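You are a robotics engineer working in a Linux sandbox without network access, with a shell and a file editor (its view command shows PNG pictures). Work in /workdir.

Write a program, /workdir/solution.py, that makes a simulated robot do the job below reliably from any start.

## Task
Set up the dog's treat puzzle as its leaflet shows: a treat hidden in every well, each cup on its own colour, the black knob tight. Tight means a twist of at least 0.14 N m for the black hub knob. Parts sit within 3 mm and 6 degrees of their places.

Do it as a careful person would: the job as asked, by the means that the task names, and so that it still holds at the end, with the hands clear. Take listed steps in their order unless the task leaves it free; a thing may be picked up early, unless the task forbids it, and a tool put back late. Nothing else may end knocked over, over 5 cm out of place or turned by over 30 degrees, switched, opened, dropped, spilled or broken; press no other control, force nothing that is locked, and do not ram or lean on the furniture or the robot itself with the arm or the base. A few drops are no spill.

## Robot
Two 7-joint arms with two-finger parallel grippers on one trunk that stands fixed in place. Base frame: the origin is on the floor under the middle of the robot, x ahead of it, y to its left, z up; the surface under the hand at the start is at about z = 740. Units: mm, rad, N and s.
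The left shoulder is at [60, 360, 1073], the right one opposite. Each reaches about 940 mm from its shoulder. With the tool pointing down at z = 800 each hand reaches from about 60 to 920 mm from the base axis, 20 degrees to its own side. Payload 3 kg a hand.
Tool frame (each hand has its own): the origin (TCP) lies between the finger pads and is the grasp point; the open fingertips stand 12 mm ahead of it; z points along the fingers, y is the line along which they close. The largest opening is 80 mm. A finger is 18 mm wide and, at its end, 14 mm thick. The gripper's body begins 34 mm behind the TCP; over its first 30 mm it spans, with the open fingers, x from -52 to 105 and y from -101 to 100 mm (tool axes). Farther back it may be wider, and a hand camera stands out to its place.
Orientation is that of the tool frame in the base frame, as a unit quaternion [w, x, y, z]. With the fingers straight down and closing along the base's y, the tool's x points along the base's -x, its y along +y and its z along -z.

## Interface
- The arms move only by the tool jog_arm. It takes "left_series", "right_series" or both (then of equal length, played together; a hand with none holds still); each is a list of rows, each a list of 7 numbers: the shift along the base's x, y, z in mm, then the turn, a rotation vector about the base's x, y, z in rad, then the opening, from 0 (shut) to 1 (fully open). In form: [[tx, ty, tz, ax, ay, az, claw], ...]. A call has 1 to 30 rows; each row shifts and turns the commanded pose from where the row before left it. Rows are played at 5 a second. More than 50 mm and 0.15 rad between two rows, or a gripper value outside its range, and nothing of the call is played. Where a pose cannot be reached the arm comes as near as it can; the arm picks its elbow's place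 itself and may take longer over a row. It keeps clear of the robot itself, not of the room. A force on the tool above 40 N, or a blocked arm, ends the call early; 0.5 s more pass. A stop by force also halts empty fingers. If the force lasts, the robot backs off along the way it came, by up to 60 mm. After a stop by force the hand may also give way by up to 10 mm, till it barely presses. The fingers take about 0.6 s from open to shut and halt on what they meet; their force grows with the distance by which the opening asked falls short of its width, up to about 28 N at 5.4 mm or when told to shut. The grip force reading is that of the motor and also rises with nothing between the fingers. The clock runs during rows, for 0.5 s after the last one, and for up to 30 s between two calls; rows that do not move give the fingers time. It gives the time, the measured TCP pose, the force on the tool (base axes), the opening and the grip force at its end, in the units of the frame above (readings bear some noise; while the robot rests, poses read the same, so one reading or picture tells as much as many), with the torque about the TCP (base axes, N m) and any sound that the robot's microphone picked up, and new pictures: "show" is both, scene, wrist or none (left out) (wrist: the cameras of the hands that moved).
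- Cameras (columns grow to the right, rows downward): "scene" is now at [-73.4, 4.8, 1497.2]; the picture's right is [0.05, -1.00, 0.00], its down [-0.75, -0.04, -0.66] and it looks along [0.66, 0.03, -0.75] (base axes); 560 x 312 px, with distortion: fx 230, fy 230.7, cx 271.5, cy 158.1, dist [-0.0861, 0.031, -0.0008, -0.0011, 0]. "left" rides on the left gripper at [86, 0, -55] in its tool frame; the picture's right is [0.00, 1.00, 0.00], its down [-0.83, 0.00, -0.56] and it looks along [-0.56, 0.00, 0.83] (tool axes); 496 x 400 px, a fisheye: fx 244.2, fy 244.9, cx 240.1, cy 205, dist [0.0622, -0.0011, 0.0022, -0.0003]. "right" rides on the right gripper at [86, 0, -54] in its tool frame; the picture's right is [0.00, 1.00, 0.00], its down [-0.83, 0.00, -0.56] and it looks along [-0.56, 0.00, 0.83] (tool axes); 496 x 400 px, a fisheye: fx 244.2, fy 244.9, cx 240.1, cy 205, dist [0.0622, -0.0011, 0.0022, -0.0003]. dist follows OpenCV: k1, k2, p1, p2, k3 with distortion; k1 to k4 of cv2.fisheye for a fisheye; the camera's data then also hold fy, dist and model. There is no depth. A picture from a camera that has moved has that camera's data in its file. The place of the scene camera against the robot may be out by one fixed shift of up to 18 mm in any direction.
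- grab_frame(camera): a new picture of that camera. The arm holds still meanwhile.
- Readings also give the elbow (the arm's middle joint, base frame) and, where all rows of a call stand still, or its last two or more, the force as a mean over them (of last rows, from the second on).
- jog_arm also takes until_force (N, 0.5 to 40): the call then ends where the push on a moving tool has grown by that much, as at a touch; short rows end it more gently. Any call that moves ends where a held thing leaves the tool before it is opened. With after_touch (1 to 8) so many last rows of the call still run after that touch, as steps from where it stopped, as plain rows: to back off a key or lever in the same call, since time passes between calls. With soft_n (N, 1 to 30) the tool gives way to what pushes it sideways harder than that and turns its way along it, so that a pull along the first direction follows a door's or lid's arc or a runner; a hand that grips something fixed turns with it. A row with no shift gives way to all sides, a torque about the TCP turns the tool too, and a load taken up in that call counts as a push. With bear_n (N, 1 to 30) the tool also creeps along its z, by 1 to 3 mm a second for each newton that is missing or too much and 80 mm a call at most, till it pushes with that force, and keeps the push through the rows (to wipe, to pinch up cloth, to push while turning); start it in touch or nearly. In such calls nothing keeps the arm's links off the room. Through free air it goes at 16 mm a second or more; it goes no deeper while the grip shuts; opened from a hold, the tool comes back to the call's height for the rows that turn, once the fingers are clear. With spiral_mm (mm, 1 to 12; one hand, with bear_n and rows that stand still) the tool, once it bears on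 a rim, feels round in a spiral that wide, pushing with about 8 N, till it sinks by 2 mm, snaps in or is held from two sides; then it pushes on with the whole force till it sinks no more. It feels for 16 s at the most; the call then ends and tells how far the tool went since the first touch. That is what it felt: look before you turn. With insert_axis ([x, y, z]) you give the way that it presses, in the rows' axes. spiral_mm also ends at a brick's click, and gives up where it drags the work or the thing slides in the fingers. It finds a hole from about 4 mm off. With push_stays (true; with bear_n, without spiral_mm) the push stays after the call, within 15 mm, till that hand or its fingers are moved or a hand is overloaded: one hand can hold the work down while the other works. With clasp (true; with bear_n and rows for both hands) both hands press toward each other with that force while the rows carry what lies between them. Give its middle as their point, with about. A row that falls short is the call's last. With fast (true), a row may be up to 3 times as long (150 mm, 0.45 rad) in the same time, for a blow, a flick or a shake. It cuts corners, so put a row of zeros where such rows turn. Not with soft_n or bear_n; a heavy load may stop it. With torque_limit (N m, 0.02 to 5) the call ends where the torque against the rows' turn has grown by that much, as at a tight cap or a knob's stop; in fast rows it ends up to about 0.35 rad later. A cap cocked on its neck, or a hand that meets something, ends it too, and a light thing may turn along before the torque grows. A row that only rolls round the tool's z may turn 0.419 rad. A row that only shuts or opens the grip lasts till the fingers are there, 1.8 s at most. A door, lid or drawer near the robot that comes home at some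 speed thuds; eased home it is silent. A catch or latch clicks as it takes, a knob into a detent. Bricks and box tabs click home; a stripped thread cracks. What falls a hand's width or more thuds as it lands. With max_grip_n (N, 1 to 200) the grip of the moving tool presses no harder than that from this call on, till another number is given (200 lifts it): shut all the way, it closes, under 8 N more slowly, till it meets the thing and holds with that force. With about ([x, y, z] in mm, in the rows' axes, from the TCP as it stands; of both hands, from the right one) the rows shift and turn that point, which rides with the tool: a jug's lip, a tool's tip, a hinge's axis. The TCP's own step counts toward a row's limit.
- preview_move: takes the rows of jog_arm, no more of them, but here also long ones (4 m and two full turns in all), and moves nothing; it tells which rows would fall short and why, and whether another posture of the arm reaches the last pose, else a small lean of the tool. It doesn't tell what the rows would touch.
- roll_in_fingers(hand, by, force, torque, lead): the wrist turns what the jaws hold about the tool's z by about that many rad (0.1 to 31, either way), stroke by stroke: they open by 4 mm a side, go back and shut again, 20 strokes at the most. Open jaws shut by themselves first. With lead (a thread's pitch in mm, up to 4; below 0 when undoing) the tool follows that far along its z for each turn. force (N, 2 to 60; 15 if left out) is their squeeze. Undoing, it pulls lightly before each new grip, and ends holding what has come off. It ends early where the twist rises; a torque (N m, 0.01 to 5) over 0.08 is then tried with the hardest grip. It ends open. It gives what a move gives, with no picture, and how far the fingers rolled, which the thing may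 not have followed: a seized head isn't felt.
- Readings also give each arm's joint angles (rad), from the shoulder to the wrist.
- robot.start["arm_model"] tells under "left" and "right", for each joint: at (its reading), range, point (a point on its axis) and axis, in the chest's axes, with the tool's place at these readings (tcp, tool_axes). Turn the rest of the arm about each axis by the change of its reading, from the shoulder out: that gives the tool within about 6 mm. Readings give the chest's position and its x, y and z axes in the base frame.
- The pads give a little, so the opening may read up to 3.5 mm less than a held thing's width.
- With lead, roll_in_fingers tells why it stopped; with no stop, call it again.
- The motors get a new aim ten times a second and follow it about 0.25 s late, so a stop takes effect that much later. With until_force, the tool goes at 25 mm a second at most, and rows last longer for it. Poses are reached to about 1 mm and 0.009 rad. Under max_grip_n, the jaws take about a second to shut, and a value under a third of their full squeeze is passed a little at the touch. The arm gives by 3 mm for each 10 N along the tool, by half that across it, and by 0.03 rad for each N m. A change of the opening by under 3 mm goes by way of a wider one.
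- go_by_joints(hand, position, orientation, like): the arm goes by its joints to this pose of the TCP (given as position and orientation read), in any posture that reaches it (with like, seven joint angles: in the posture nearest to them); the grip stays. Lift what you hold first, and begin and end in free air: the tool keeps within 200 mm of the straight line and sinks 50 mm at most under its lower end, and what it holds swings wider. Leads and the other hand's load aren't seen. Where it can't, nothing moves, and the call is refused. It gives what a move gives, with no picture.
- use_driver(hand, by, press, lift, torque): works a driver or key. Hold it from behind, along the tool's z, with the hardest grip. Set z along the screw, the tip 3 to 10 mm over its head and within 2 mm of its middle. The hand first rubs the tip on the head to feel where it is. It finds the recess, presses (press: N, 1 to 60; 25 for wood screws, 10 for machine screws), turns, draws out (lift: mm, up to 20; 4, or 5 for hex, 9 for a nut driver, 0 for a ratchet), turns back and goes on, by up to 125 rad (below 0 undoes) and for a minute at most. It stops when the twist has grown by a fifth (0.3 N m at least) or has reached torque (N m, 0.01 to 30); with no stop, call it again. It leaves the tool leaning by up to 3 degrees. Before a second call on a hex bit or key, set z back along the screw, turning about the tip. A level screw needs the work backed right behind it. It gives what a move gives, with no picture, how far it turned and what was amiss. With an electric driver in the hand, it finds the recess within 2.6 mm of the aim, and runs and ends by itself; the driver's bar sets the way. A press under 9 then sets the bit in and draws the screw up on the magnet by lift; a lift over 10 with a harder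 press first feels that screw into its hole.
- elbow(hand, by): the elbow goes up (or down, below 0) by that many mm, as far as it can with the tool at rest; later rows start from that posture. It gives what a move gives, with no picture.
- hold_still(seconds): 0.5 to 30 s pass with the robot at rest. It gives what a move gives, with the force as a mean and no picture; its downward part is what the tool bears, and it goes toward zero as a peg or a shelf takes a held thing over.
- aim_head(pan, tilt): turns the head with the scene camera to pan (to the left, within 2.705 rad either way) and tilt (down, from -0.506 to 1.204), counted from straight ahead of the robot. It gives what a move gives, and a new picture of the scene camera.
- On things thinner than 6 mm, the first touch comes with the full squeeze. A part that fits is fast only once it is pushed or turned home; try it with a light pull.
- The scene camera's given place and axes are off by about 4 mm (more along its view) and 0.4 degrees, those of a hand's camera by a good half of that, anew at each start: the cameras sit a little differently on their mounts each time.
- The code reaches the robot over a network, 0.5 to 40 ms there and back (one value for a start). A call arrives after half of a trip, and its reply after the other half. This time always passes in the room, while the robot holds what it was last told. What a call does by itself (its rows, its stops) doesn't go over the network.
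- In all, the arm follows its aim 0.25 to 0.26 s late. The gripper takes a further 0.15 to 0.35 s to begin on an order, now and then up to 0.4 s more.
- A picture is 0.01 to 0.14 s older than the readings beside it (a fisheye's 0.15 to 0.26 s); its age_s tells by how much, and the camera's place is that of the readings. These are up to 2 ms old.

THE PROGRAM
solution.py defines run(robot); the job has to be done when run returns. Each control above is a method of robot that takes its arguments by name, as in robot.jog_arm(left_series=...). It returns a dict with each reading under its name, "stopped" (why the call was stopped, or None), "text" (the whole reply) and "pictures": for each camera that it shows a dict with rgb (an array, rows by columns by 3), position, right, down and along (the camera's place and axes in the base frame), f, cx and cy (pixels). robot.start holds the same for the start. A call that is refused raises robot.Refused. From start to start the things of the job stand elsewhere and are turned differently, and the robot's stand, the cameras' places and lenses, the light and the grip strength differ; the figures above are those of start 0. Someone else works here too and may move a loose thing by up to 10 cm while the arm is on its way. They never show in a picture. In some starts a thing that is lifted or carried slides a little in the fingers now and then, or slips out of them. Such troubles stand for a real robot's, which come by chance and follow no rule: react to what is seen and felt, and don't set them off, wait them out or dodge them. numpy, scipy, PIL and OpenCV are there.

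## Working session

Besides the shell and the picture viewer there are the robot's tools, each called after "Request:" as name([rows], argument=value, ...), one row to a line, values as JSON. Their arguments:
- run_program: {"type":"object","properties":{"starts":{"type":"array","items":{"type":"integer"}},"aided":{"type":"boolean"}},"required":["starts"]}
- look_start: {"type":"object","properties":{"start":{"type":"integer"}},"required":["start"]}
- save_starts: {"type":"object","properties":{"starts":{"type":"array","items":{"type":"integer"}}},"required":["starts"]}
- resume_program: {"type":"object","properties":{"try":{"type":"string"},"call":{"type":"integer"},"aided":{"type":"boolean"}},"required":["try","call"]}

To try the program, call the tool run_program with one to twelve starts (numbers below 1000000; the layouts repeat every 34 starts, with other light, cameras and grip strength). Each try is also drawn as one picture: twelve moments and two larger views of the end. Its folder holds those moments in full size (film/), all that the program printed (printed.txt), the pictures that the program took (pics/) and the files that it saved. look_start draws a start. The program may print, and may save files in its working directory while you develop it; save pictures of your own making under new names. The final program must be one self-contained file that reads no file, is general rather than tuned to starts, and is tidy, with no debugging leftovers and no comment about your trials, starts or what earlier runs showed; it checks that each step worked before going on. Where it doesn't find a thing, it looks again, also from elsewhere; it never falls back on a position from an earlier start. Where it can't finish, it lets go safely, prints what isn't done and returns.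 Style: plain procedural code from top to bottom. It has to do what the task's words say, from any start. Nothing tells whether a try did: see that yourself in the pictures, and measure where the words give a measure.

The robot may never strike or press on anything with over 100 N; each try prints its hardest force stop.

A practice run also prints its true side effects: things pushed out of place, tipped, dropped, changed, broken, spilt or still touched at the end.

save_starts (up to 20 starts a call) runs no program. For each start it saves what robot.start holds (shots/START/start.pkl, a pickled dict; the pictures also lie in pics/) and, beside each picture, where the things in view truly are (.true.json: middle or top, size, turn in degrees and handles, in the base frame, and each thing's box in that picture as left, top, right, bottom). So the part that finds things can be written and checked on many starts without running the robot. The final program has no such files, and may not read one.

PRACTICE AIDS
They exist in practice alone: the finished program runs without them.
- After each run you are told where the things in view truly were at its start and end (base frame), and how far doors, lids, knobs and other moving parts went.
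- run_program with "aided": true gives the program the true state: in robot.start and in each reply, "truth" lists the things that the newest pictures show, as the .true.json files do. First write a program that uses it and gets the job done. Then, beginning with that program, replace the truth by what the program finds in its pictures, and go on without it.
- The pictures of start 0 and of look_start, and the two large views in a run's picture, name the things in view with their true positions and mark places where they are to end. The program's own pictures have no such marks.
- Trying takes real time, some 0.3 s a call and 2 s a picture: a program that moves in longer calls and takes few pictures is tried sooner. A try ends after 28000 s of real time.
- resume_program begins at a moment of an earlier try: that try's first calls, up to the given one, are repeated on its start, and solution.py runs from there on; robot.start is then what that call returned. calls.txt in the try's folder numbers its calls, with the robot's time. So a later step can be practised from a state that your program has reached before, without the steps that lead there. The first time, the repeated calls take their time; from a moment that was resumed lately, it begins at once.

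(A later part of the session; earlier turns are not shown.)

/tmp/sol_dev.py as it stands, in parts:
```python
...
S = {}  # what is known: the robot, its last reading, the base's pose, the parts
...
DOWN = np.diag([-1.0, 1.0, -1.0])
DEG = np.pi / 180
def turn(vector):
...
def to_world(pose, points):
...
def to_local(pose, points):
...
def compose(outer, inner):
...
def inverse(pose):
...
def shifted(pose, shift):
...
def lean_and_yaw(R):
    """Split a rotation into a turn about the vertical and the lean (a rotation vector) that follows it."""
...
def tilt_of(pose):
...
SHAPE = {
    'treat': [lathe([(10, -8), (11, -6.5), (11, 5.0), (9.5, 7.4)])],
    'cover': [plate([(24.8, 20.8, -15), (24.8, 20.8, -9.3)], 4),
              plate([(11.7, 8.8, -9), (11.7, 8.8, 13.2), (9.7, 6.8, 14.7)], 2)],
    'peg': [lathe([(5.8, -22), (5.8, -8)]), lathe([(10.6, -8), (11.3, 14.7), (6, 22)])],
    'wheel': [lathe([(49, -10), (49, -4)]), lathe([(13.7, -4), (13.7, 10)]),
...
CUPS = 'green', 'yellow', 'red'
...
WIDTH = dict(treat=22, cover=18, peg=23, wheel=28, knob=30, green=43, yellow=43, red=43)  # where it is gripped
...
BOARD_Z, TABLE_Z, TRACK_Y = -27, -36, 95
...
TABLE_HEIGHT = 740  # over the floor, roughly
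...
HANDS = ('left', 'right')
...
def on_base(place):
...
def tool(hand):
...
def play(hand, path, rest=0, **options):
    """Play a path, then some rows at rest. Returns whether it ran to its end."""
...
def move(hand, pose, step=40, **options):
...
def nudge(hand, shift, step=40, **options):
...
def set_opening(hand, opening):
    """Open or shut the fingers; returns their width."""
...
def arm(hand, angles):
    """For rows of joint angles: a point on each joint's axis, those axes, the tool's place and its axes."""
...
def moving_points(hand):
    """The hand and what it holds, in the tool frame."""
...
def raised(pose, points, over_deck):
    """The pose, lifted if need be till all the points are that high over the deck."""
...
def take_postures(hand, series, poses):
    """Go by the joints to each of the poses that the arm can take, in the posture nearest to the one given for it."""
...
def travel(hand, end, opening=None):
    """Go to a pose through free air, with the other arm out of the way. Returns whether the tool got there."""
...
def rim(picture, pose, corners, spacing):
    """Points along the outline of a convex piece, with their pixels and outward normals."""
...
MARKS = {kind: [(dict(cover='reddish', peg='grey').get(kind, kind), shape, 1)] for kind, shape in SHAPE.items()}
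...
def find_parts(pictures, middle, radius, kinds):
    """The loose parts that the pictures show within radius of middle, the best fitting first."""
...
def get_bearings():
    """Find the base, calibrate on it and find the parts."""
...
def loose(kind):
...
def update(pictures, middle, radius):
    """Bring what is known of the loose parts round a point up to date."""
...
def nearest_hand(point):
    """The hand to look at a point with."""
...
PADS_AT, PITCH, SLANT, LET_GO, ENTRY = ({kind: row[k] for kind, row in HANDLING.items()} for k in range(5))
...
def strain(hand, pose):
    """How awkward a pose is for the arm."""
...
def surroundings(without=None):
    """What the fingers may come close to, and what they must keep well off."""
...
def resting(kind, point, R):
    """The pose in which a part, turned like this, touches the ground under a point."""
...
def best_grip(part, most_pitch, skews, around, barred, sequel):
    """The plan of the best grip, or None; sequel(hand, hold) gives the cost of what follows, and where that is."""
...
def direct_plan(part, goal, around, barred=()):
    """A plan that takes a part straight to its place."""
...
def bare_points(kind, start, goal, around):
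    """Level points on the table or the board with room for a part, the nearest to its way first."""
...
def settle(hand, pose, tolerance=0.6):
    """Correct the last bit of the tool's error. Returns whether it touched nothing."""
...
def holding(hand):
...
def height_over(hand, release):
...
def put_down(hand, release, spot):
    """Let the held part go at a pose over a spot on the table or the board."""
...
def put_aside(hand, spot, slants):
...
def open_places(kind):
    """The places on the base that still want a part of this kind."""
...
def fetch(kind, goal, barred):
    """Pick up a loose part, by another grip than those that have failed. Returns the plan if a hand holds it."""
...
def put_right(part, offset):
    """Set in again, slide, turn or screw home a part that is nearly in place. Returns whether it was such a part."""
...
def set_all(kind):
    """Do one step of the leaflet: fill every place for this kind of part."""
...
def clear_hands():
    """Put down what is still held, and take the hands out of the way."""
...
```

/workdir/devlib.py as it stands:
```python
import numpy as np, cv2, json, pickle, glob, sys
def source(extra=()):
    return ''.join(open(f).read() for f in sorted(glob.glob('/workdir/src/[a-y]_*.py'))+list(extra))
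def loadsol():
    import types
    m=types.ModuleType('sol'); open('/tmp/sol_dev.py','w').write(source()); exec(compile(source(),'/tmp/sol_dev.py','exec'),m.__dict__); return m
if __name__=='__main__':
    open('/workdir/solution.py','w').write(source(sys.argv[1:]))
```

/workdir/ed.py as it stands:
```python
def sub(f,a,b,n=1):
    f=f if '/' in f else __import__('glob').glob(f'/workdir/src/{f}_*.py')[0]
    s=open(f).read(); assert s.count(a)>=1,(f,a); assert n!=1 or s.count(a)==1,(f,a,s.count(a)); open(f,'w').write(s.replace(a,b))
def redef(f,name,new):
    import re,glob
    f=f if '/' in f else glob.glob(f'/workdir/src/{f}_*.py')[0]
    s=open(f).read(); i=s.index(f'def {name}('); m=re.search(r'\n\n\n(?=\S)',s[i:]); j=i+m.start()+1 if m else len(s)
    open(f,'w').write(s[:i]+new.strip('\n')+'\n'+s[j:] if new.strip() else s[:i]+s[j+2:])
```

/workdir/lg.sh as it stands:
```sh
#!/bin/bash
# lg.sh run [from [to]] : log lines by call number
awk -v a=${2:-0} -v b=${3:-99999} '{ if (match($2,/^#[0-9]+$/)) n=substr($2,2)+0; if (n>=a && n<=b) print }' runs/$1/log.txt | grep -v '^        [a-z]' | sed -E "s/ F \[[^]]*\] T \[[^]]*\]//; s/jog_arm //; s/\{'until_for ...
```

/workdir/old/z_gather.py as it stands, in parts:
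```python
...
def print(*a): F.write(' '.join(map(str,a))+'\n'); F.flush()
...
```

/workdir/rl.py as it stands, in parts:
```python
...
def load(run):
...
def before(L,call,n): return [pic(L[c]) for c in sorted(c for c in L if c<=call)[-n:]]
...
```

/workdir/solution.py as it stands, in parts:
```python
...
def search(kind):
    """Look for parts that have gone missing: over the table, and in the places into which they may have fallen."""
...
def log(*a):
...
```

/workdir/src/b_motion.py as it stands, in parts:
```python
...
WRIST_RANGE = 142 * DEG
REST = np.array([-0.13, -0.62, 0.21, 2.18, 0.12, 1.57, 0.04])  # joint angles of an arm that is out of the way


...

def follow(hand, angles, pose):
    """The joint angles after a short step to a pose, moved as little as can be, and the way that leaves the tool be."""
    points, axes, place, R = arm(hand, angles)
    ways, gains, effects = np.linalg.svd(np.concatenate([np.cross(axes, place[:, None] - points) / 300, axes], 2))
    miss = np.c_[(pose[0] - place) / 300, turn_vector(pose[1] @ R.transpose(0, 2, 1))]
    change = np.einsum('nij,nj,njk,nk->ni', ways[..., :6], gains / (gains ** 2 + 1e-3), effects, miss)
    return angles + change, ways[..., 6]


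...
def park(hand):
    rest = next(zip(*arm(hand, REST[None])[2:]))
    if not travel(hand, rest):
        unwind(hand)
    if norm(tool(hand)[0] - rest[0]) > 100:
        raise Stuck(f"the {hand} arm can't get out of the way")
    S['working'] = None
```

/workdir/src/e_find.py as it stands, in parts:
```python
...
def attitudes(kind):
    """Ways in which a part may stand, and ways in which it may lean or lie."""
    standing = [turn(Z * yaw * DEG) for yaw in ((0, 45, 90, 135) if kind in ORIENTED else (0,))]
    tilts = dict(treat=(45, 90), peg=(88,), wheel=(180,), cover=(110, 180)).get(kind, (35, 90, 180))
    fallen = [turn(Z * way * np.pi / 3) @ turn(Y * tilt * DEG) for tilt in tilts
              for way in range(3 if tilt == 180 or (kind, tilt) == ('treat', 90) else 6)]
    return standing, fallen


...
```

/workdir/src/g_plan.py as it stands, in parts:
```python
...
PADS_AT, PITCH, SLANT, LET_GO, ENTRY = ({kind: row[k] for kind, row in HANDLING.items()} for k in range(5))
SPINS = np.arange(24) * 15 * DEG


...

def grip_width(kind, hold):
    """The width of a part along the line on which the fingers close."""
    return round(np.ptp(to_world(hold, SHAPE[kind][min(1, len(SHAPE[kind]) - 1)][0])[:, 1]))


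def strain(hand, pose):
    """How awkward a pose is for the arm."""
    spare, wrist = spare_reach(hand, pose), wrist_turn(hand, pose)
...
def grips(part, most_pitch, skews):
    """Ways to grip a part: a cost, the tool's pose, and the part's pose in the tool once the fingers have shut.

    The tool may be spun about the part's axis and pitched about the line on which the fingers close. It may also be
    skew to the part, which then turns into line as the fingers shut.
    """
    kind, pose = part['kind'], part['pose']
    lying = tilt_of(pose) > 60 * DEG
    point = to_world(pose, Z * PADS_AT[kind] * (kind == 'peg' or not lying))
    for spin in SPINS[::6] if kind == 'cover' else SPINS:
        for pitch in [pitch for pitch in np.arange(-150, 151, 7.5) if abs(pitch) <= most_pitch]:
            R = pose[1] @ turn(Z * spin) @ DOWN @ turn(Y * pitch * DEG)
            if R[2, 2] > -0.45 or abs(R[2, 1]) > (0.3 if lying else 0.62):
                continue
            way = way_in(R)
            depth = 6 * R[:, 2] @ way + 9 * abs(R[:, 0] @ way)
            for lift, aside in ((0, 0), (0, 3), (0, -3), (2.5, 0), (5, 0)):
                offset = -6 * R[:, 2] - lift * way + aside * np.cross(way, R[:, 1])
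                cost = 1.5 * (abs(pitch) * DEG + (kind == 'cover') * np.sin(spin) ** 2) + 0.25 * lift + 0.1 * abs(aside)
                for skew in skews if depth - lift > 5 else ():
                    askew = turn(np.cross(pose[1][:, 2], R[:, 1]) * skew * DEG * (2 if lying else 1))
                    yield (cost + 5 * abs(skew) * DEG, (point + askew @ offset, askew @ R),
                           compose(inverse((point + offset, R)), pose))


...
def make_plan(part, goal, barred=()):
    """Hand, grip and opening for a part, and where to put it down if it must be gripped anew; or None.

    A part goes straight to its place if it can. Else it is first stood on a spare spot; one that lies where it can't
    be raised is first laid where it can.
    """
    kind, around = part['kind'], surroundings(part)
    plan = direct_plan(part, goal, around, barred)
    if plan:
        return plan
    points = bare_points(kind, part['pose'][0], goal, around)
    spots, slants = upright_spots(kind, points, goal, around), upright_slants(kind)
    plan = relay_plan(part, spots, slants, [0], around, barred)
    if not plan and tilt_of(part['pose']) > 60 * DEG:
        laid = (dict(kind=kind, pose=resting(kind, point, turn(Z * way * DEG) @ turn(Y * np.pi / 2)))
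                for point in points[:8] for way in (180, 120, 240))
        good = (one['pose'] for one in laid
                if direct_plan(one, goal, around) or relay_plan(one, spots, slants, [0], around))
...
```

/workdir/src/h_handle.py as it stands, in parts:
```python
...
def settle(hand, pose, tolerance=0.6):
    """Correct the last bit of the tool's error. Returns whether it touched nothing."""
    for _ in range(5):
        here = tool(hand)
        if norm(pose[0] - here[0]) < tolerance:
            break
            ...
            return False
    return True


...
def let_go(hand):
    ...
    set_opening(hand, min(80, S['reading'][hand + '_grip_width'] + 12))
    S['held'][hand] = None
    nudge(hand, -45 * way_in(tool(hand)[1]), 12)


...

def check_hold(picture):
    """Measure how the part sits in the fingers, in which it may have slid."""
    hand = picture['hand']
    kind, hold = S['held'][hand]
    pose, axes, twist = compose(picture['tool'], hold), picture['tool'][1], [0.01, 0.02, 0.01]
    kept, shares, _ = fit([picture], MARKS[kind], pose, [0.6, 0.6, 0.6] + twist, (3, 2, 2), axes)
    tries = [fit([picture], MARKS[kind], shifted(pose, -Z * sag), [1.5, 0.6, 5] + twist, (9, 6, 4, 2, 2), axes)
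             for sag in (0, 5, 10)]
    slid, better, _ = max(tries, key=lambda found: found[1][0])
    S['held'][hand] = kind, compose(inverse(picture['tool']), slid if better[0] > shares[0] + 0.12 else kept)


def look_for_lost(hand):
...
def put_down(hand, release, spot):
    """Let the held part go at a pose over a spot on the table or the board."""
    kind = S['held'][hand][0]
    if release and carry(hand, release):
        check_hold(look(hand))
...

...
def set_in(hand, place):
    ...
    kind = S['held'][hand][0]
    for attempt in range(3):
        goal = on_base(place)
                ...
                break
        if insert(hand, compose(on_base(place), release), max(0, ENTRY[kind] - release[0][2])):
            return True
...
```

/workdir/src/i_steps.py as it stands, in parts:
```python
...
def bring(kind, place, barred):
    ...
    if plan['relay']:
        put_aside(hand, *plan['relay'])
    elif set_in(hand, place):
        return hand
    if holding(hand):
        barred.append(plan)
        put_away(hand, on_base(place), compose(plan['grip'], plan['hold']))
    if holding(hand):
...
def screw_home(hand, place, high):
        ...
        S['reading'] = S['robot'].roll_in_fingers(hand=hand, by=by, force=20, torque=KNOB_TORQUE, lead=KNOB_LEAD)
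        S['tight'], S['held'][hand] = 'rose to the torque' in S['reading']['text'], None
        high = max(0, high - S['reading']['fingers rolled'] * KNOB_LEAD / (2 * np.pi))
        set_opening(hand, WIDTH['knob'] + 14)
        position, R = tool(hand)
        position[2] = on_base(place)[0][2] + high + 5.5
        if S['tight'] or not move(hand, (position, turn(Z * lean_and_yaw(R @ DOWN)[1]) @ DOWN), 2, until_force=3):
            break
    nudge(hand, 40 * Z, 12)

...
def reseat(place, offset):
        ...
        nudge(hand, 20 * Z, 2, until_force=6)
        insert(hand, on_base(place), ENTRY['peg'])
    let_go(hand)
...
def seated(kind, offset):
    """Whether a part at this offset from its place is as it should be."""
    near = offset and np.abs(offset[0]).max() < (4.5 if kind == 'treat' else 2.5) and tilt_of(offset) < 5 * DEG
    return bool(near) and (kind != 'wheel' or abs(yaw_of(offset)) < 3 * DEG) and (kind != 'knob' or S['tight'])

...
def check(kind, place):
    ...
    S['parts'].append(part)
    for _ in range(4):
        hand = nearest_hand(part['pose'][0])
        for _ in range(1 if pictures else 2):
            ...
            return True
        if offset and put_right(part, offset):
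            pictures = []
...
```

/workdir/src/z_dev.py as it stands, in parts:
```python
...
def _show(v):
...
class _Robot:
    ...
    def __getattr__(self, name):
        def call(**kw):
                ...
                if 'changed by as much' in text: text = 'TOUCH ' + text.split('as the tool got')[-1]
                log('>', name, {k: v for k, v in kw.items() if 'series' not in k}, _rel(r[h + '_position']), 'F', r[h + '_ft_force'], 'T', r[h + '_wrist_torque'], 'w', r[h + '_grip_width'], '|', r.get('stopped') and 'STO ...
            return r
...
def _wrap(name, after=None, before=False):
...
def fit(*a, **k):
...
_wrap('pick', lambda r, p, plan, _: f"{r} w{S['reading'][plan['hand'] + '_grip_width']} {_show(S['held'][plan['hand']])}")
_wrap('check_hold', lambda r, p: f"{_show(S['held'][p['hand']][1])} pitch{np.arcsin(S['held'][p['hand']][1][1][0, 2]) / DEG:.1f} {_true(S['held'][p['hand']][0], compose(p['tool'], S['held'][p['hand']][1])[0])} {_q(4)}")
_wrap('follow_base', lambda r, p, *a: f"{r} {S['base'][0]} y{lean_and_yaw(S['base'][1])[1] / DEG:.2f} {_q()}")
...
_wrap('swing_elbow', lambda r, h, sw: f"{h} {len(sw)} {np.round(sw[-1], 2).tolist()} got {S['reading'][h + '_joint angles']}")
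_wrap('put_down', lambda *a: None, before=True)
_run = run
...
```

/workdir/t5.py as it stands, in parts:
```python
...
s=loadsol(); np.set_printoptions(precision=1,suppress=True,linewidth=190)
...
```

```bash
cd /workdir && export OMP_NUM_THREADS=1 && cat > /tmp/e.py <<'EOF'
from ed import *
sub('b',"""REST = np.array([-0.13, -0.62, 0.21, 2.18, 0.12, 1.57, 0.04])  # joint angles of an arm that is out of the way
""","""# Joint angles: of an arm that is out of the way, of one whose hand is low in front of the robot, and of both arms
# when the hands face each other with crossed fingers.
REST = np.array([-0.13, -0.62, 0.21, 2.18, 0.12, 1.57, 0.04])
READY = np.array([-0.05, -0.18, 0.39, 2.71, 0.12, 0.6, 0.24])
FACING = dict(left=[0.05, 0.19, 0.37, 2.51, 1.92, 1.34, -0.38], right=[-0.08, 0.11, 0.23, 2.61, 1.7, 1.49, -1.95])
""")
redef('b','unwind','''
def unwind(hand, posture=REST):
    """Take the arm by its joints to a posture, keeping the hand well above the parts."""
    points = moving_points(hand)
    move(hand, raised(tool(hand), points, 80))
    series = np.linspace(S['reading'][hand + '_joint angles'], posture, 8)[1:]
    take_postures(hand, series, [raised(pose, points, 100) for pose in zip(*arm(hand, series)[2:])])
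''')
sub('b','''def follow(hand, angles, pose):''','''def pose_in(hand, posture):
    return next(zip(*arm(hand, np.array([posture]))[2:]))


def follow(hand, angles, pose):''')
sub('b','''    rest = next(zip(*arm(hand, REST[None])[2:]))
''','''    rest = pose_in(hand, REST)
''')
sub('e',"peg=(88,)","peg=(88, 180)")
sub('g','''SPINS = np.arange(24) * 15 * DEG
''','''UNDERSIDE = dict(cover=-12, peg=0, knob=-1, **dict.fromkeys(CUPS, -9))  # where the pads hold one that is upside down
SPINS = np.arange(24) * 15 * DEG


def overturned(part):
    return part['kind'] in UNDERSIDE and tilt_of(part['pose']) > 140 * DEG
''')
redef('g','grip_width','''
def grip_width(kind, hold):
    """The width of a part along the line on which the fingers close."""
    foot, *others = (piece[0] for piece in SHAPE[kind])
    held = others[0] if others and to_local(hold, 6 * Z)[2] > foot[:, 2].max() else foot
    return round(np.ptp(to_world(hold, held)[:, 1]))
''')
sub('g','''    point = to_world(pose, Z * PADS_AT[kind] * (kind == 'peg' or not lying))
''','''    point, axes = to_world(pose, Z * PADS_AT[kind] * (kind == 'peg' or not lying)), pose[1]
    if overturned(part):
        point, axes = to_world(pose, Z * UNDERSIDE[kind]), pose[1] @ DOWN
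''')
sub('g',"R = pose[1] @ turn(Z * spin) @ DOWN @ turn(Y * pitch * DEG)","R = axes @ turn(Z * spin) @ DOWN @ turn(Y * pitch * DEG)")
sub('g','''    A part goes straight to its place if it can. Else it is first stood on a spare spot; one that lies where it can't
    be raised is first laid where it can.
    """
    kind, around = part['kind'], surroundings(part)
    plan = direct_plan(part, goal, around, barred)
''','''    A part goes straight to its place if it can, or to the other hand if it is upside down. Else it is first stood on
    a spare spot; one that lies where it can't be raised is first laid where it can.
    """
    kind, around = part['kind'], surroundings(part)
    if overturned(part):
        plan = best_grip(part, 23, [0], around, barred, lambda hand, hold: (0, None))
    else:
        plan = direct_plan(part, goal, around, barred)
''')
redef('h','check_hold','''
def check_hold(picture):
    """Measure how the part sits in the fingers, in which it may have slid down."""
    hand = picture['hand']
    kind, hold = S['held'][hand]
    pose = compose(picture['tool'], hold)
    kept, shares, _ = fit([picture], MARKS[kind], pose, [0.6] * 3 + [0.01, 0.02, 0.01], (3, 2, 2), picture['tool'][1])
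    tries = [fit([picture], MARKS[kind], shifted(pose, -Z * sag), [0.3, 0.3, 5] + [0.01] * 3, (9, 6, 4, 2, 2))
             for sag in (0, 5, 10)]
    slid, better, _ = max(tries, key=lambda found: found[1][0])
    S['held'][hand] = kind, compose(inverse(picture['tool']), slid if better[0] > max(0.5, shares[0] + 0.2) else kept)
''')
sub('h','''    if holding(hand):
        put_down(hand, origin, origin)
''','''    if holding(hand) and strain(hand, compose(origin, inverse(S['held'][hand][1]))) < np.inf:
        put_down(hand, origin, origin)


def take_over(taker, giver):
    """With the hands facing each other, take a part by its top from the hand that holds its underside."""
    kind, part = S['held'][giver][0], compose(tool(giver), S['held'][giver][1])
    along = -part[1][:, 2]
    across = np.cross(along, tool(giver)[1][:, 1])
    across *= np.sign(across @ tool(taker)[1][:, 1]) / norm(across)
    grip = to_world(part, Z * (PADS_AT[kind] + 6)), np.c_[np.cross(across, along), across, along]
    held, near = (kind, compose(inverse(grip), part)), shifted(grip, -45 * along)
    opening = set_opening(taker, grip_width(*held) + 20)
    if move(taker, near, 5, until_force=4) and move(taker, grip, 3, until_force=4) and settle(taker, grip):
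        if -7 < set_opening(taker, 0) - grip_width(*held) < 3:
            set_opening(giver, min(80, S['reading'][giver + '_grip_width'] + 16))
            S['held'].update({taker: held, giver: None})
        else:
            set_opening(taker, opening)
    nudge(taker, -70 * along, 10)


def turn_over(giver):
    """Pass a part that is upside down to the other hand. Returns the hand that has it afterwards."""
    taker, = set(HANDS) - {giver}
    if travel(giver, pose_in(giver, READY)) and holding(giver):
        for hand in (taker, giver):
            unwind(hand, FACING[hand])
        if holding(giver) and all(norm(tool(hand)[0] - pose_in(hand, FACING[hand])[0]) < 30 for hand in HANDS):
            take_over(taker, giver)
        idle, S['working'] = (giver, taker) if S['held'][taker] else (taker, giver)
        unwind(idle)
        unwind(S['working'], READY)
    return S['working']
''')
sub('i','''        put_aside(hand, *plan['relay'])
''','''        put_aside(hand, *plan['relay'])
    elif plan['hold'][1][2, 2] > 0.7:
        hand = turn_over(hand)
''')
sub('i','''        set_opening(hand, WIDTH['knob'] + 14)
        position, R = tool(hand)
        position[2] = on_base(place)[0][2] + high + 5.5
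        if S['tight'] or not move(hand, (position, turn(Z * lean_and_yaw(R @ DOWN)[1]) @ DOWN), 2, until_force=3):
            break
''','''        gone = S['reading'][hand + '_grip_width'] < WIDTH['knob'] - 6
        S['tight'] = 'rose to the torque' in S['reading']['text'] and not gone
        set_opening(hand, WIDTH['knob'] + 14)
        position, R = tool(hand)
        position[2] = on_base(place)[0][2] + high + 5.5
        upright = position, turn(Z * lean_and_yaw(R @ DOWN)[1]) @ DOWN
        if S['tight'] or gone or not move(hand, upright, 2, until_force=3):
            break
''')
sub('i','''        S['tight'], S['held'][hand] = 'rose to the torque' in S['reading']['text'], None
''','''        S['held'][hand] = None
''')
sub('z_dev' and '/workdir/src/z_dev.py',"_wrap('put_down',","""_wrap('turn_over', before=True); _wrap('take_over', lambda r, t, g: f"{S['reading'][t + '_grip_width']} {S['reading'][g + '_grip_width']} {_show(S['held'][t])}", before=True)
_wrap('put_down',""")
EOF
python3 /tmp/e.py 2>&1 || (cp /tmp/e.py ./e_tmp.py && python3 e_tmp.py; rm e_tmp.py); python3 chk.py; grep -h "roll_in_fingers" runs/020_*/log.txt | sed -E "s/.*'by': ([0-9]+).*\} (\[[^]]*\]) F (\[[^]]*\]) T \[[^]]*\] w ([0-9.]+) \|(.*)/\1 \2 F\3 w\4 \5/" | cut -c1-200 | head -60
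```

```text
unused ['_kind']
3 [-0.9  0.4 43.7] F[0.3, 0.5, 0.4] w45.3  None stops so far: 1, the hardest at 40 N / fingers rolled: 3.002 / strokes: 3
31 [-0.8  0.5 39.2] F[-0.6, 0.0, 0.0] w45.4  None stops so far: 1, the hardest at 40 N / fingers rolled: 17.453 / strokes: 7
31 [-1.  -0.  35.1] F[-0.3, 0.5, -0.4] w45.3  None stops so far: 1, the hardest at 40 N / fingers rolled: 15.708 / strokes: 6
31 [-1.5 -1.  35.8] F[-0.3, 0.5, -0.5] w44.7  STOP stops so far: 1, the hardest at 40 N / fingers rolled: 1.763 / strokes: 3 / stopped: the twist at the wrist rose to the torque asked for
3 [-1.9 -2.1 43.3] F[0.1, 0.2, -0.2] w44.3  None fingers rolled: 3.002 / strokes: 3
31 [-2.1 -2.3 39.9] F[0.5, 0.4, -0.2] w45.6  None fingers rolled: 17.802 / strokes: 7
31 [-2.5 -2.5 36.1] F[-0.1, -0.9, -0.4] w45.3  None fingers rolled: 15.708 / strokes: 6
31 [-2.9 -2.8 34.1] F[-0.7, 0.7, -0.3] w45.4  STOP fingers rolled: 0.733 / strokes: 2 / stopped: the twist at the wrist rose to the torque asked for
3 [-1.  -0.2 44. ] F[0.3, -0.3, 0.8] w43.1  None fingers rolled: 3.002 / strokes: 3
31 [-1.6 -0.6 40.5] F[0.7, 0.4, -1.0] w44.5  None fingers rolled: 17.453 / strokes: 7
31 [-2.  -1.  35.3] F[0.6, 0.0, 0.5] w44.6  None fingers rolled: 15.708 / strokes: 6
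31 [-1.5 -0.7 36. ] F[-0.4, 0.2, -0.4] w44.4  STOP fingers rolled: 1.518 / strokes: 3 / stopped: the twist at the wrist rose to the torque asked for
3 [ 0.9  1.1 43.2] F[0.2, -0.6, -0.1] w44.2  None fingers rolled: 3.002 / strokes: 3
31 [ 0.  -0.3 38.4] F[-0.7, -0.9, 0.6] w45.2  None fingers rolled: 17.628 / strokes: 7
31 [-0.3  0.4 35.4] F[-0.2, -0.3, -0.2] w45.6  None fingers rolled: 15.708 / strokes: 6
31 [-0.7 -0.2 35.5] F[0.5, 0.2, 0.9] w46.0  STOP fingers rolled: 1.937 / strokes: 3 / stopped: the twist at the wrist rose to the torque asked for
3 [ 0.8  0.7 42.8] F[-0.6, 0.5, -0.2] w45.5  None fingers rolled: 3.002 / strokes: 2
31 [-0.4  1.1 40.1] F[0.2, -0.2, -0.4] w45.1  None fingers rolled: 15.882 / strokes: 6
31 [-0.4  0.  34.8] F[0.6, 1.7, 0.8] w45.2  None fingers rolled: 15.708 / strokes: 6
31 [-0.3  0.  35.4] F[-0.3, -0.3, 0.5] w45.5  STOP fingers rolled: 3.211 / strokes: 4 / stopped: the twist at the wrist rose to the torque asked for
3 [-0.5  0.4 43.4] F[-0.2, 0.4, 0.9] w44.5  None fingers rolled: 3.002 / strokes: 3
31 [-0.4  0.2 37.3] F[-0.2, 0.7, 0.4] w43.4  None fingers rolled: 17.628 / strokes: 7
31 [-0.8  1.2 36.3] F[-0.1, 0.0, -0.7] w42.9  None fingers rolled: 15.708 / strokes: 6
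31 [-0.9  0.7 35.4] F[0.8, 0.8, 0.0] w43.1  STOP fingers rolled: 1.117 / strokes: 3 / stopped: the twist at the wrist rose to the torque asked for
3 [-3.2  5.4 45.7] F[0.3, 0.8, 0.2] w0.0  STOP fingers rolled: 2.967 / strokes: 2 / stopped: the grip shut on nothing
31 [-3.1  2.1 43. ] F[-0.6, 0.4, -0.1] w14.4  None fingers rolled: 17.628 / strokes: 7
31 [-4.9  3.  40.3] F[0.5, 0.3, -0.8] w14.2  None fingers rolled: 15.708 / strokes: 6
31 [-6.5  3.5 36.6] F[-0.2, 0.0, -0.5] w14.1  STOP fingers rolled: 3.386 / strokes: 4 / stopped: it turns too hard, or the strokes slip, at about 0.16 N m
31 [-8.8  7.1 39.9] F[-1.1, -0.6, -0.1] w14.2  None fingers rolled: 18.326 / strokes: 7
3 [-0.9  0.2 43.2] F[0.3, -0.8, 0.1] w45.3  None fingers rolled: 3.002 / strokes: 3
31 [-1.3  0.1 38.4] F[0.5, 0.0, 0.2] w43.7  None fingers rolled: 17.628 / strokes: 7
31 [-2.1 -0.3 34.2] F[0.8, -0.2, -0.4] w43.5  None fingers rolled: 15.708 / strokes: 6
31 [-2.   0.2 35.9] F[0.1, -0.3, 0.1] w42.5  STOP fingers rolled: 1.117 / strokes: 3 / stopped: the twist at the wrist rose to the torque asked for
3 [-0.9  0.  43.3] F[-0.3, -0.2, 0.2] w45.2  None fingers rolled: 3.002 / strokes: 3
31 [-0.9  0.1 38.4] F[-0.9, 0.3, -0.3] w45.0  None fingers rolled: 17.802 / strokes: 7
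31 [-1.   0.2 35.8] F[0.4, 0.5, -0.4] w43.5  None fingers rolled: 15.708 / strokes: 6
31 [-1.3  0.1 35.3] F[0.1, -1.0, 1.3] w42.4  STOP fingers rolled: 1.117 / strokes: 3 / stopped: the twist at the wrist rose to the torque asked for
3 [-0.3 -0.2 43.5] F[0.2, -0.2, 0.4] w45.0  None fingers rolled: 3.002 / strokes: 3
31 [-0.3 -0.2 38.6] F[-0.7, 0.5, 0.3] w43.6  None fingers rolled: 17.628 / strokes: 7
31 [-0.7 -0.4 35.6] F[0.5, 0.4, -0.1] w42.4  None fingers rolled: 15.708 / strokes: 6
31 [-0.7 -0.3 35.8] F[0.0, -0.2, 0.3] w43.1  STOP fingers rolled: 1.117 / strokes: 3 / stopped: the twist at the wrist rose to the torque asked for
3 [ 0.2 -0.2 42.7] F[-0.5, 0.1, 0.5] w45.5  None fingers rolled: 3.002 / strokes: 3
31 [-0.2 -0.2 40. ] F[0.1, 0.2, -0.7] w44.0  None fingers rolled: 17.802 / strokes: 7
31 [ 0.4 -0.3 36.8] F[0.6, 1.2, -0.4] w43.4  None fingers rolled: 15.708 / strokes: 6
31 [ 0.4 -0.1 35.4] F[-0.3, 0.8, -0.9] w42.9  STOP fingers rolled: 1.117 / strokes: 3 / stopped: the twist at the wrist rose to the torque asked for
```

```bash
cd /workdir && export OMP_NUM_THREADS=1 && python3 devlib.py && python3 chk.py; grep -c turn_over solution.py; python3 - <<'EOF'
import re,glob,numpy as np,collections
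np.set_printoptions(precision=1,suppress=True,linewidth=190)
D=collections.defaultdict(list)
for f in glob.glob('runs/01[89]_*/log.txt')+glob.glob('runs/020_*/log.txt'):
    for l in open(f):
        m=re.search(r'offset_of -> (\w+) \(\[(.*?)\] l(\d+) y(\S+)\).*err\[(.*?)\] t(\d+)',l)
        if m:
            o=np.array(m.group(2).split(),float); e=np.array(m.group(5).split(),float)
            if np.abs(e).max()<2 and int(m.group(6))<3: D[m.group(1)].append(np.r_[o,int(m.group(3))])
for k,v in D.items():
    v=np.array(v); print(k,len(v),'mean',v.mean(0),'sd',v.std(0),'min',v.min(0),'max',v.max(0),'over',(np.abs(v[:,:3]).max(1)>=2.5).sum(),(v[:,3]>=5).sum())
v=np.array(D['peg']); print(np.sort(v[:,2])[-25:])
EOF
grep -h -B1 -A6 "reseat [\[(]" runs/020_*/log.txt runs/019*/log.txt | grep -E "offset_of -> peg|reseat|lower" | sed -E 's/ +/ /g' | cut -c1-170
```

```text
unused []
2
treat 719 mean [-0.1 -0.1 -1.   0.9] sd [1.  0.9 0.9 0.7] min [-3.1 -3.3 -4.6  0. ] max [2.6 2.8 4.6 3. ] over 56 0
cover 367 mean [ 0.3 -0.1 -0.5  0.7] sd [0.8 0.6 0.9 0.6] min [-2.8 -3.3 -5.   0. ] max [2.9 2.  2.2 5. ] over 20 1
peg 312 mean [0.3 0.1 0.9 0.5] sd [0.6 0.5 1.  0.7] min [-1.  -1.1 -1.1  0. ] max [2.1 1.6 6.7 3. ] over 11 0
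wheel 130 mean [ 0.1 -0.   1.3  1.2] sd [0.6 0.5 0.4 0.4] min [-1.1 -1.1  0.3  1. ] max [1.9 1.3 2.7 2. ] over 1 0
knob 107 mean [0.2 0.1 0.1 0.3] sd [0.4 0.2 0.4 0.5] min [-0.7 -0.8 -0.7  0. ] max [1.7 1.  1.2 1. ] over 0 0
green 76 mean [ 0.6 -0.3 -0.4  0.7] sd [0.4 0.5 0.3 0.5] min [-0.3 -1.1 -1.2  0. ] max [1.6 0.9 0.2 1. ] over 0 0
yellow 56 mean [ 0.1 -0.4 -0.3  0.4] sd [0.5 0.4 0.3 0.5] min [-1.5 -1.  -1.2  0. ] max [1.3 0.7 0.4 1. ] over 0 0
red 39 mean [ 0.1 -0.1 -0.1  0.6] sd [0.7 0.7 1.2 0.6] min [-2.7 -1.2 -0.9  0. ] max [1.5 1.5 7.3 2. ] over 1 0
[2.  2.  2.  2.  2.  2.1 2.2 2.2 2.2 2.3 2.3 2.3 2.4 2.4 2.5 2.5 2.8 2.8 2.9 3.3 3.4 3.9 4.9 5.8 6.7]
 764.3 #532 offset_of -> peg ([-0.3 -0.5 3.4] l2 y0.0) [99 81] fill0.96 goal-true err[0.4 0.1 0. ] t0 y-106.0
 764.3 #532 reseat [12 -95 6] [-0.3 -0.5 3.4]
 796.6 #552 lower -> 15.4 ([ 12. -96.1 6. ] l0 y0.1) xy[-0.9 -0.2]
 799.4 #555 lower -> 16.5 ([ 12. -96.1 6. ] l0 y0.1) xy[ 0.2 -0.2]
 981.8 #623 offset_of -> peg ([-0.5 0.3 2.9] l2 y-0.0) [97 38] fill0.77 goal-true err[ 1.5 -0.2 -0. ] t0 y-20.0
 981.8 #623 reseat [12 -95 6] [-0.5 0.3 2.9]
1012.4 #639 lower -> 0.2 ([ 10.2 -95.7 6. ] l0 y0.2) xy[-0.3 -0.3]
1019.8 #647 offset_of -> peg ([ 0.1 -0.3 1.9] l1 y0.0) [99 92] fill0.98 goal-true err[ 0.3 -0.8 -0. ] t0 y-20.0
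 766.8 #598 offset_of -> peg ([-0.5 0.4 2.5] l1 y0.0) [99 97] fill0.99 goal-true err[ 0.2 0.7 -0.1] t0 y62.0
 766.8 #598 reseat [12 -95 6] [-0.5 0.4 2.5]
 795.9 #615 lower -> 15.5 ([ 12.8 -94.3 6. ] l0 y-0.0) xy[-0.1 -0.9]
 804.6 #622 lower -> 1.4 ([ 12.8 -94.3 6. ] l0 y-0.0) xy[-0.3 -0.1]
```

```bash
cd /workdir && W=330 ./lg.sh 020_start139 518 532; grep -h -A3 "bring peg" runs/020_*/log.txt >/dev/null; for f in runs/020_*/log.txt; do awk '/bring peg/{p=1} /bring wheel/{p=0} p && /lower ->|TOUCH|spiral/' $f | sed -E "s/ +/ /g; s/jog_arm //; s/ T \[[^]]*\]//" | cut -c1-150 | head -8; done | head -60
```

```text
#518 pick -> True w21.7 [peg ([ 2.4 -0. 16.9] l15 y15.0)]
#525 check_hold -> ([ 1.9 -0.1 16.4] l15 y15.0) pitch-14.7 err[ 1.2 -0.9 0.2] t2 y174.0 [49] [51] [31] [24]
#525 follow_base -> True [755.5 51. 775.9] y0.04 [78]
#527 lower -> -0.1 ([ 12.2 -95.8 9. ] l0 y-15.0) xy[-0.4 -0.3]
#528 > {} [ 8.1 -95.6 25.2] w 31.5 | STOP stops so far: 1, the hardest at 40 N / stopped in row 1 (right hand): the force on the tool passed its limit at 40 N (the readings are from after the stop); the commanded pose is now the measured one
 662.7 #491 lower -> -0.3 ([12.5 95.4 9. ] l0 y45.0) xy[ 0.1 -0.5]
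 720.8 #527 lower -> -0.1 ([ 12.2 -95.8 9. ] l0 y-15.0) xy[-0.4 -0.3]
 808.9 #605 > {'until_force': 4} [10.5 95.2 23.6] F [-0.3, 0.2, -0.1] w 21.6 | STOP TOUCH 
 808.9 #605 lower -> 3.4 ([11.6 94.2 6. ] l0 y-30.0) xy[-0.1 0.8]
 812.1 #608 > {'until_force': 4} [11.5 95.2 23.6] F [0.0, -0.1, -0.2] w 21.6 | STOP TOUCH 
 812.1 #608 lower -> 3.4 ([11.6 94.2 6. ] l0 y-30.0) xy[0.8 0.7]
 829.2 #609 > {'bear_n': 5, 'spiral_mm': 2.5, 'insert_axis': [0, 0, -1]} [ 7.9 91.8 23.6] F [0.3, 1.5, 4.8] w 21.9 | None the right tool went since th
 846.8 #633 lower -> -0.3 ([ 9.9 92. 12. ] l0 y-29.5) xy[-0.5 0.3]
 899.0 #671 lower -> -0.7 ([ 11.8 -97.8 9. ] l0 y-44.6) xy[-0.4 -0.4]
 683.8 #473 > {'until_force': 4} [ 9.8 93.3 37.2] F [-1.6, -0.5, -0.9] w 22.1 | STOP TOUCH 
 683.8 #473 lower -> 12.7 ([11.7 94. 9. ] l0 y-29.9) xy[ 0.1 -0.3]
 688.1 #477 > {'until_force': 4} [10. 94.1 36.7] F [0.1, -0.9, 0.3] w 22.1 | STOP TOUCH 
 688.1 #477 lower -> 12.2 ([11.7 94. 9. ] l0 y-29.9) xy[0.3 0.5]
 693.9 #478 > {'bear_n': 5, 'spiral_mm': 2.5, 'insert_axis': [0, 0, -1]} [ 8.7 92.9 25.9] F [-1.1, 0.6, 1.0] w 22.1 | STOP the right tool went since t
 746.4 #518 > {'until_force': 4} [ 12. -96.8 38.3] F [-0.1, 0.4, 0.4] w 22.3 | STOP TOUCH 
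 746.4 #518 lower -> 12.2 ([ 11.5 -96.1 9. ] l0 y-15.1) xy[ 1.5 -0.5]
 753.9 #524 lower -> -1.6 ([ 11.5 -96.1 9. ] l0 y-15.1) xy[-0. 0.]
 643.4 #502 > {'until_force': 4} [13.1 94.1 24.5] F [-0.4, 0.2, 0.1] w 21.9 | STOP TOUCH 
 643.4 #502 lower -> 0.7 ([12.2 94.9 6. ] l0 y60.1) xy[ 0.3 -0.7]
 693.7 #545 > {'until_force': 4} [ 11.7 -93.6 23.2] F [1.3, -0.5, -1.1] w 22.1 | STOP TOUCH 
 693.7 #545 lower -> -1.3 ([ 12.2 -94.9 9. ] l0 y75.0) xy[0.6 0.2]
 803.7 #541 > {'until_force': 4} [12.3 95.4 24.4] F [0.5, 0.0, 0.4] w 22.0 | STOP TOUCH 
 803.7 #541 lower -> -1.6 ([12.2 94.9 9. ] l0 y90.2) xy[-0.3 0.1]
 847.7 #580 > {'until_force': 4} [ 12.6 -94.2 24.9] F [0.3, 0.4, -0.3] w 21.9 | STOP TOUCH 
 847.7 #580 lower -> 1.1 ([ 12.1 -94.8 6. ] l0 y59.8) xy[0.2 0.5]
 675.1 #494 lower -> -2.3 ([11.8 94.8 9. ] l0 y60.1) xy[ 0.1 -0.1]
 733.0 #536 lower -> -2.1 ([ 10.9 -94.1 9. ] l0 y-15.1) xy[-0.1 0.2]
 648.0 #488 > {'until_force': 4} [11.8 95.1 23.8] F [-0.9, -0.5, 1.2] w 22.0 | STOP TOUCH 
 648.0 #488 lower -> 0.6 ([11.9 95. 6. ] l0 y60.1) xy[0.2 0.3]
 703.1 #534 > {'until_force': 4} [ 11.8 -94.4 24.7] F [0.0, 0.1, 0.0] w 22.0 | STOP TOUCH 
 703.1 #534 lower -> 1.1 ([ 12.1 -95.3 6. ] l0 y-30.1) xy[-0.3 0.5]
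 635.8 #484 > {'until_force': 4} [11.9 95.2 24.7] F [0.2, 0.8, -0.3] w 22.0 | STOP TOUCH 
 635.8 #484 lower -> 1.3 ([12.3 95.4 6. ] l0 y75.1) xy[0.1 0.1]
 683.9 #522 > {'until_force': 4} [ 11.3 -94.9 24.3] F [1.1, -0.8, -0.4] w 21.7 | STOP TOUCH 
 683.9 #522 lower -> 1.2 ([ 11.7 -96. 6. ] l0 y-29.9) xy[-0. 0.7]
 616.6 #476 > {'until_force': 4} [12.5 93.8 24.2] F [-0.8, 0.0, -0.2] w 22.2 | STOP TOUCH 
 616.6 #476 lower -> 0.6 ([12.6 95. 6. ] l0 y90.1) xy[-0.1 -0.6]
 666.3 #519 > {'until_force': 4} [ 11.1 -95.4 38.7] F [-0.2, -0.3, 0.2] w 22.2 | STOP TOUCH 
 666.3 #519 lower -> 12.6 ([ 12.5 -94.7 6. ] l0 y-60.4) xy[ 0.6 -0.5]
 672.6 #524 lower -> -0.9 ([ 12.5 -94.7 6. ] l0 y-60.4) xy[0.1 0.3]
 728.2 #515 > {'until_force': 4} [13.4 95.3 24.2] F [-0.5, 0.0, 0.2] w 22.1 | STOP TOUCH 
 728.2 #515 lower -> 0.7 ([12.1 94.6 6. ] l0 y60.2) xy[0.8 0.8]
 789.9 #557 > {'until_force': 4} [ 13. -94.4 24.1] F [0.0, -0.4, 0.3] w 22.0 | STOP TOUCH 
 789.9 #557 lower -> 1.0 ([ 12. -94.1 6. ] l0 y-0.2) xy[0.5 0.1]
 693.5 #546 > {'until_force': 4} [12.1 95.3 23.9] F [0.1, -0.9, 0.2] w 21.8 | STOP TOUCH 
 693.5 #546 lower -> 0.4 ([12. 94.7 6. ] l0 y60.4) xy[0.3 0.9]
 750.4 #586 > {'until_force': 4} [ 9.9 -94.8 35.5] F [0.4, 0.3, 0.2] w 21.5 | STOP TOUCH 
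 750.4 #586 lower -> 12.8 ([ 12.9 -94.5 9. ] l0 y-44.9) xy[-1.2 -0.1]
 753.2 #589 > {'until_force': 4} [ 10.6 -94.3 36.6] F [-1.2, -0.3, 0.8] w 21.5 | STOP TOUCH 
 753.2 #589 lower -> 13.9 ([ 12.9 -94.5 9. ] l0 y-44.9) xy[-0.3 0.5]
 756.7 #590 > {'bear_n': 5, 'spiral_mm': 2.5, 'insert_axis': [0, 0, -1]} [ 9.5 -94.4 25.1] F [-0.4, -0.6, 0.5] w 21.5 | STOP the right tool went since
 795.9 #615 > {'until_force': 4} [ 12.6 -95.2 40. ] F [-0.1, 0.5, -0.4] w 22.2 | STOP TOUCH 
 893.9 #614 lower -> -0.1 ([10.4 86.7 9. ] l0 y-31.0) xy[-0.2 0.8]
 960.2 #661 > {'until_force': 4} [ 7.6 -102.5 29.6] F [0.4, -0.3, 0.7] w 20.9 | STOP TOUCH 
 960.2 #661 lower -> 6.0 ([ 7.8 -102.4 6. ] l0 y59.0) xy[-0.2 0. ]
 966.9 #668 > {'until_force': 4} [ 8.4 -102.1 30.4] F [-0.3, 0.2, 0.2] w 20.9 | STOP TOUCH 
 966.9 #668 lower -> 6.8 ([ 7.8 -102.4 6. ] l0 y59.0) xy[0.6 0.5]
 972.7 #669 > {'bear_n': 5, 'spiral_mm': 2.5, 'insert_axis': [0, 0, -1]} [ 8. -103.1 29.6] F [-0.5, -0.5, 0.0] w 20.7 | STOP the left tool went since 
 994.4 #695 > {'until_force': 4} [ 8.4 -101.5 30.2] F [-0.3, -0.7, 0.8] w 20.7 | STOP TOUCH 
 994.4 #695 lower -> 6.4 ([ 7.7 -102.1 6. ] l0 y59.2) xy[0.4 0.9]
```

```bash
cd /workdir && export OMP_NUM_THREADS=1 && cat > e_tmp.py <<'EOF'
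from ed import *
redef('h','lower','''
def lower(hand, release, entry, force, beyond=0):
    """Lower the held part to its pose of release, gently from where it can first touch. Returns how high it stays."""
    over = shifted(compose(release, inverse(S['held'][hand][1])), Z * (entry + 4))
    if move(hand, over, 5, until_force=5) and settle(hand, over):
        nudge(hand, -Z * (height_over(hand, release) + beyond), 1.5, until_force=force)
    return height_over(hand, release)
''')
redef('h','insert','''
def insert(hand, release, drop):
    """Lower the held part to drop over its place, feeling for that if it meets a rim. Returns whether it is in."""
    beyond = 1.5 * (drop < 1)
    high = lower(hand, release, max(0, ENTRY[S['held'][hand][0]] - drop), 4, beyond)
    if high > 2.5 and holding(hand):
        high = lower(hand, release, high - 1, 4, beyond)
    if high > 2.5 and holding(hand):
        play(hand, [tool(hand)], rest=3, bear_n=5, spiral_mm=2.5, insert_axis=[0, 0, -1])
    return holding(hand) and height_over(hand, release) < 2.5
''')
sub('h',"max(0, ENTRY[kind] - release[0][2])):","release[0][2]):")
sub('h','''    kind = S['held'][hand][0]
    for attempt in range(3):''','''    for attempt in range(3):''')
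sub('i',"insert(hand, on_base(place), ENTRY['peg'])","insert(hand, on_base(place), 0)")
sub('i',"""    for _ in range(4):
        hand = nearest_hand(part['pose'][0])""","""    for _ in range(5):
        hand = nearest_hand(part['pose'][0])""")
sub('i',"if offset and put_right(part, offset):","if offset and (kind != 'peg' or len(pictures) > 2) and put_right(part, offset):")
sub('i',"""    near = offset and np.abs(offset[0]).max() < (4.5 if kind == 'treat' else 2.5) and tilt_of(offset) < 5 * DEG
""","""    near = offset and np.abs(offset[0]).max() < dict(treat=4.5, peg=3).get(kind, 2.5) and tilt_of(offset) < 5 * DEG
""")
EOF
python3 e_tmp.py; rm e_tmp.py; cat > src/z_exp.py <<'EOF'

# ---- experiment
def _invert(kind):
    part = loose(kind)[0]; goal = on_base(open_places(kind)[0])
    plan = fetch(kind, goal, [])
    if not plan or plan['relay']: return log('no plan')
    hand = plan['hand']; hold = S['held'][hand][1]
    keep = PADS_AT[kind], SHAPE[kind], SLANT[kind]
    PADS_AT[kind] = -UNDERSIDE[kind]; SLANT[kind] = 0
    SHAPE[kind] = [(p[0] * [-1, 1, -1], p[1]) for p in SHAPE[kind]]
    gw = globals()['grip_width']
    globals()['grip_width'] = lambda k, h: gw(k, h) if k not in ('peg', 'cover') else 23 if k == 'peg' else (18 if h[1][2, 2] > 0 else round(np.ptp(to_world(h, SHAPE[k][0][0])[:, 1])))
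    marks = MARKS[kind]; MARKS[kind] = [(marks[0][0], SHAPE[kind], 1)]
    S['held'][hand] = kind, (hold[0], hold[1] @ DOWN)
    hand = turn_over(hand)
    around = surroundings()
    spots = [resting(kind, p, np.eye(3)) for p in bare_points(kind, tool(hand)[0], goal, around)]
    for spot in spots:
        if holding(hand): put_aside(hand, spot, [0])
    PADS_AT[kind], SHAPE[kind], SLANT[kind] = keep; MARKS[kind] = marks; globals()['grip_width'] = gw
def _exp(robot):
    S.update(robot=robot, reading=robot.start, working=None, parts=[], surveys=0, wood={}, tight=False,
             deck=TABLE_HEIGHT - TABLE_Z, opening=dict.fromkeys(HANDS, 80), held=dict.fromkeys(HANDS),
             mount=dict.fromkeys(HANDS, (np.zeros(3), np.eye(3))))
    get_bearings()
    for kind in ('cover', 'peg', 'knob', 'green', 'red'):
        _invert(kind); set_all(kind)
    clear_hands()
_run = _exp
EOF
python3 devlib.py; python3 chk.py; python3 devlib.py src/z_dev.py src/z_exp.py; python3 - <<'EOF'
from rl import *
L=load('020_start163')
for c in (635,750,934,955,1062):
    P=before(L,c,2); t=[t for t in L[max(k for k in L if k<=c)]['truth'] if 'peg' in t['name'] and t['tilt']>100][0]
    for f in s.find_parts(P,np.array(t['centre']),30,['peg']): print(c,f['pose'][0]-t['centre'],np.degrees(s.tilt_of(f['pose'])),f['score'])
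EOF
```

```text
unused []
635 [ 0.7 -0.1 -0. ] 179.39935386404915 2.031230834874113
750 [ 0.7 -0.2 -0. ] 179.2289529098841 1.9554457626850688
934 [ 0.2 -0.1 -0.1] 179.91791163183237 2.072720324480086
955 [-0.5  0.6 -0.1] 179.69501764995348 1.9331611850959254
1062 [-0.2 -1.2 -0.1] 179.83542174210376 2.021276430631688
```

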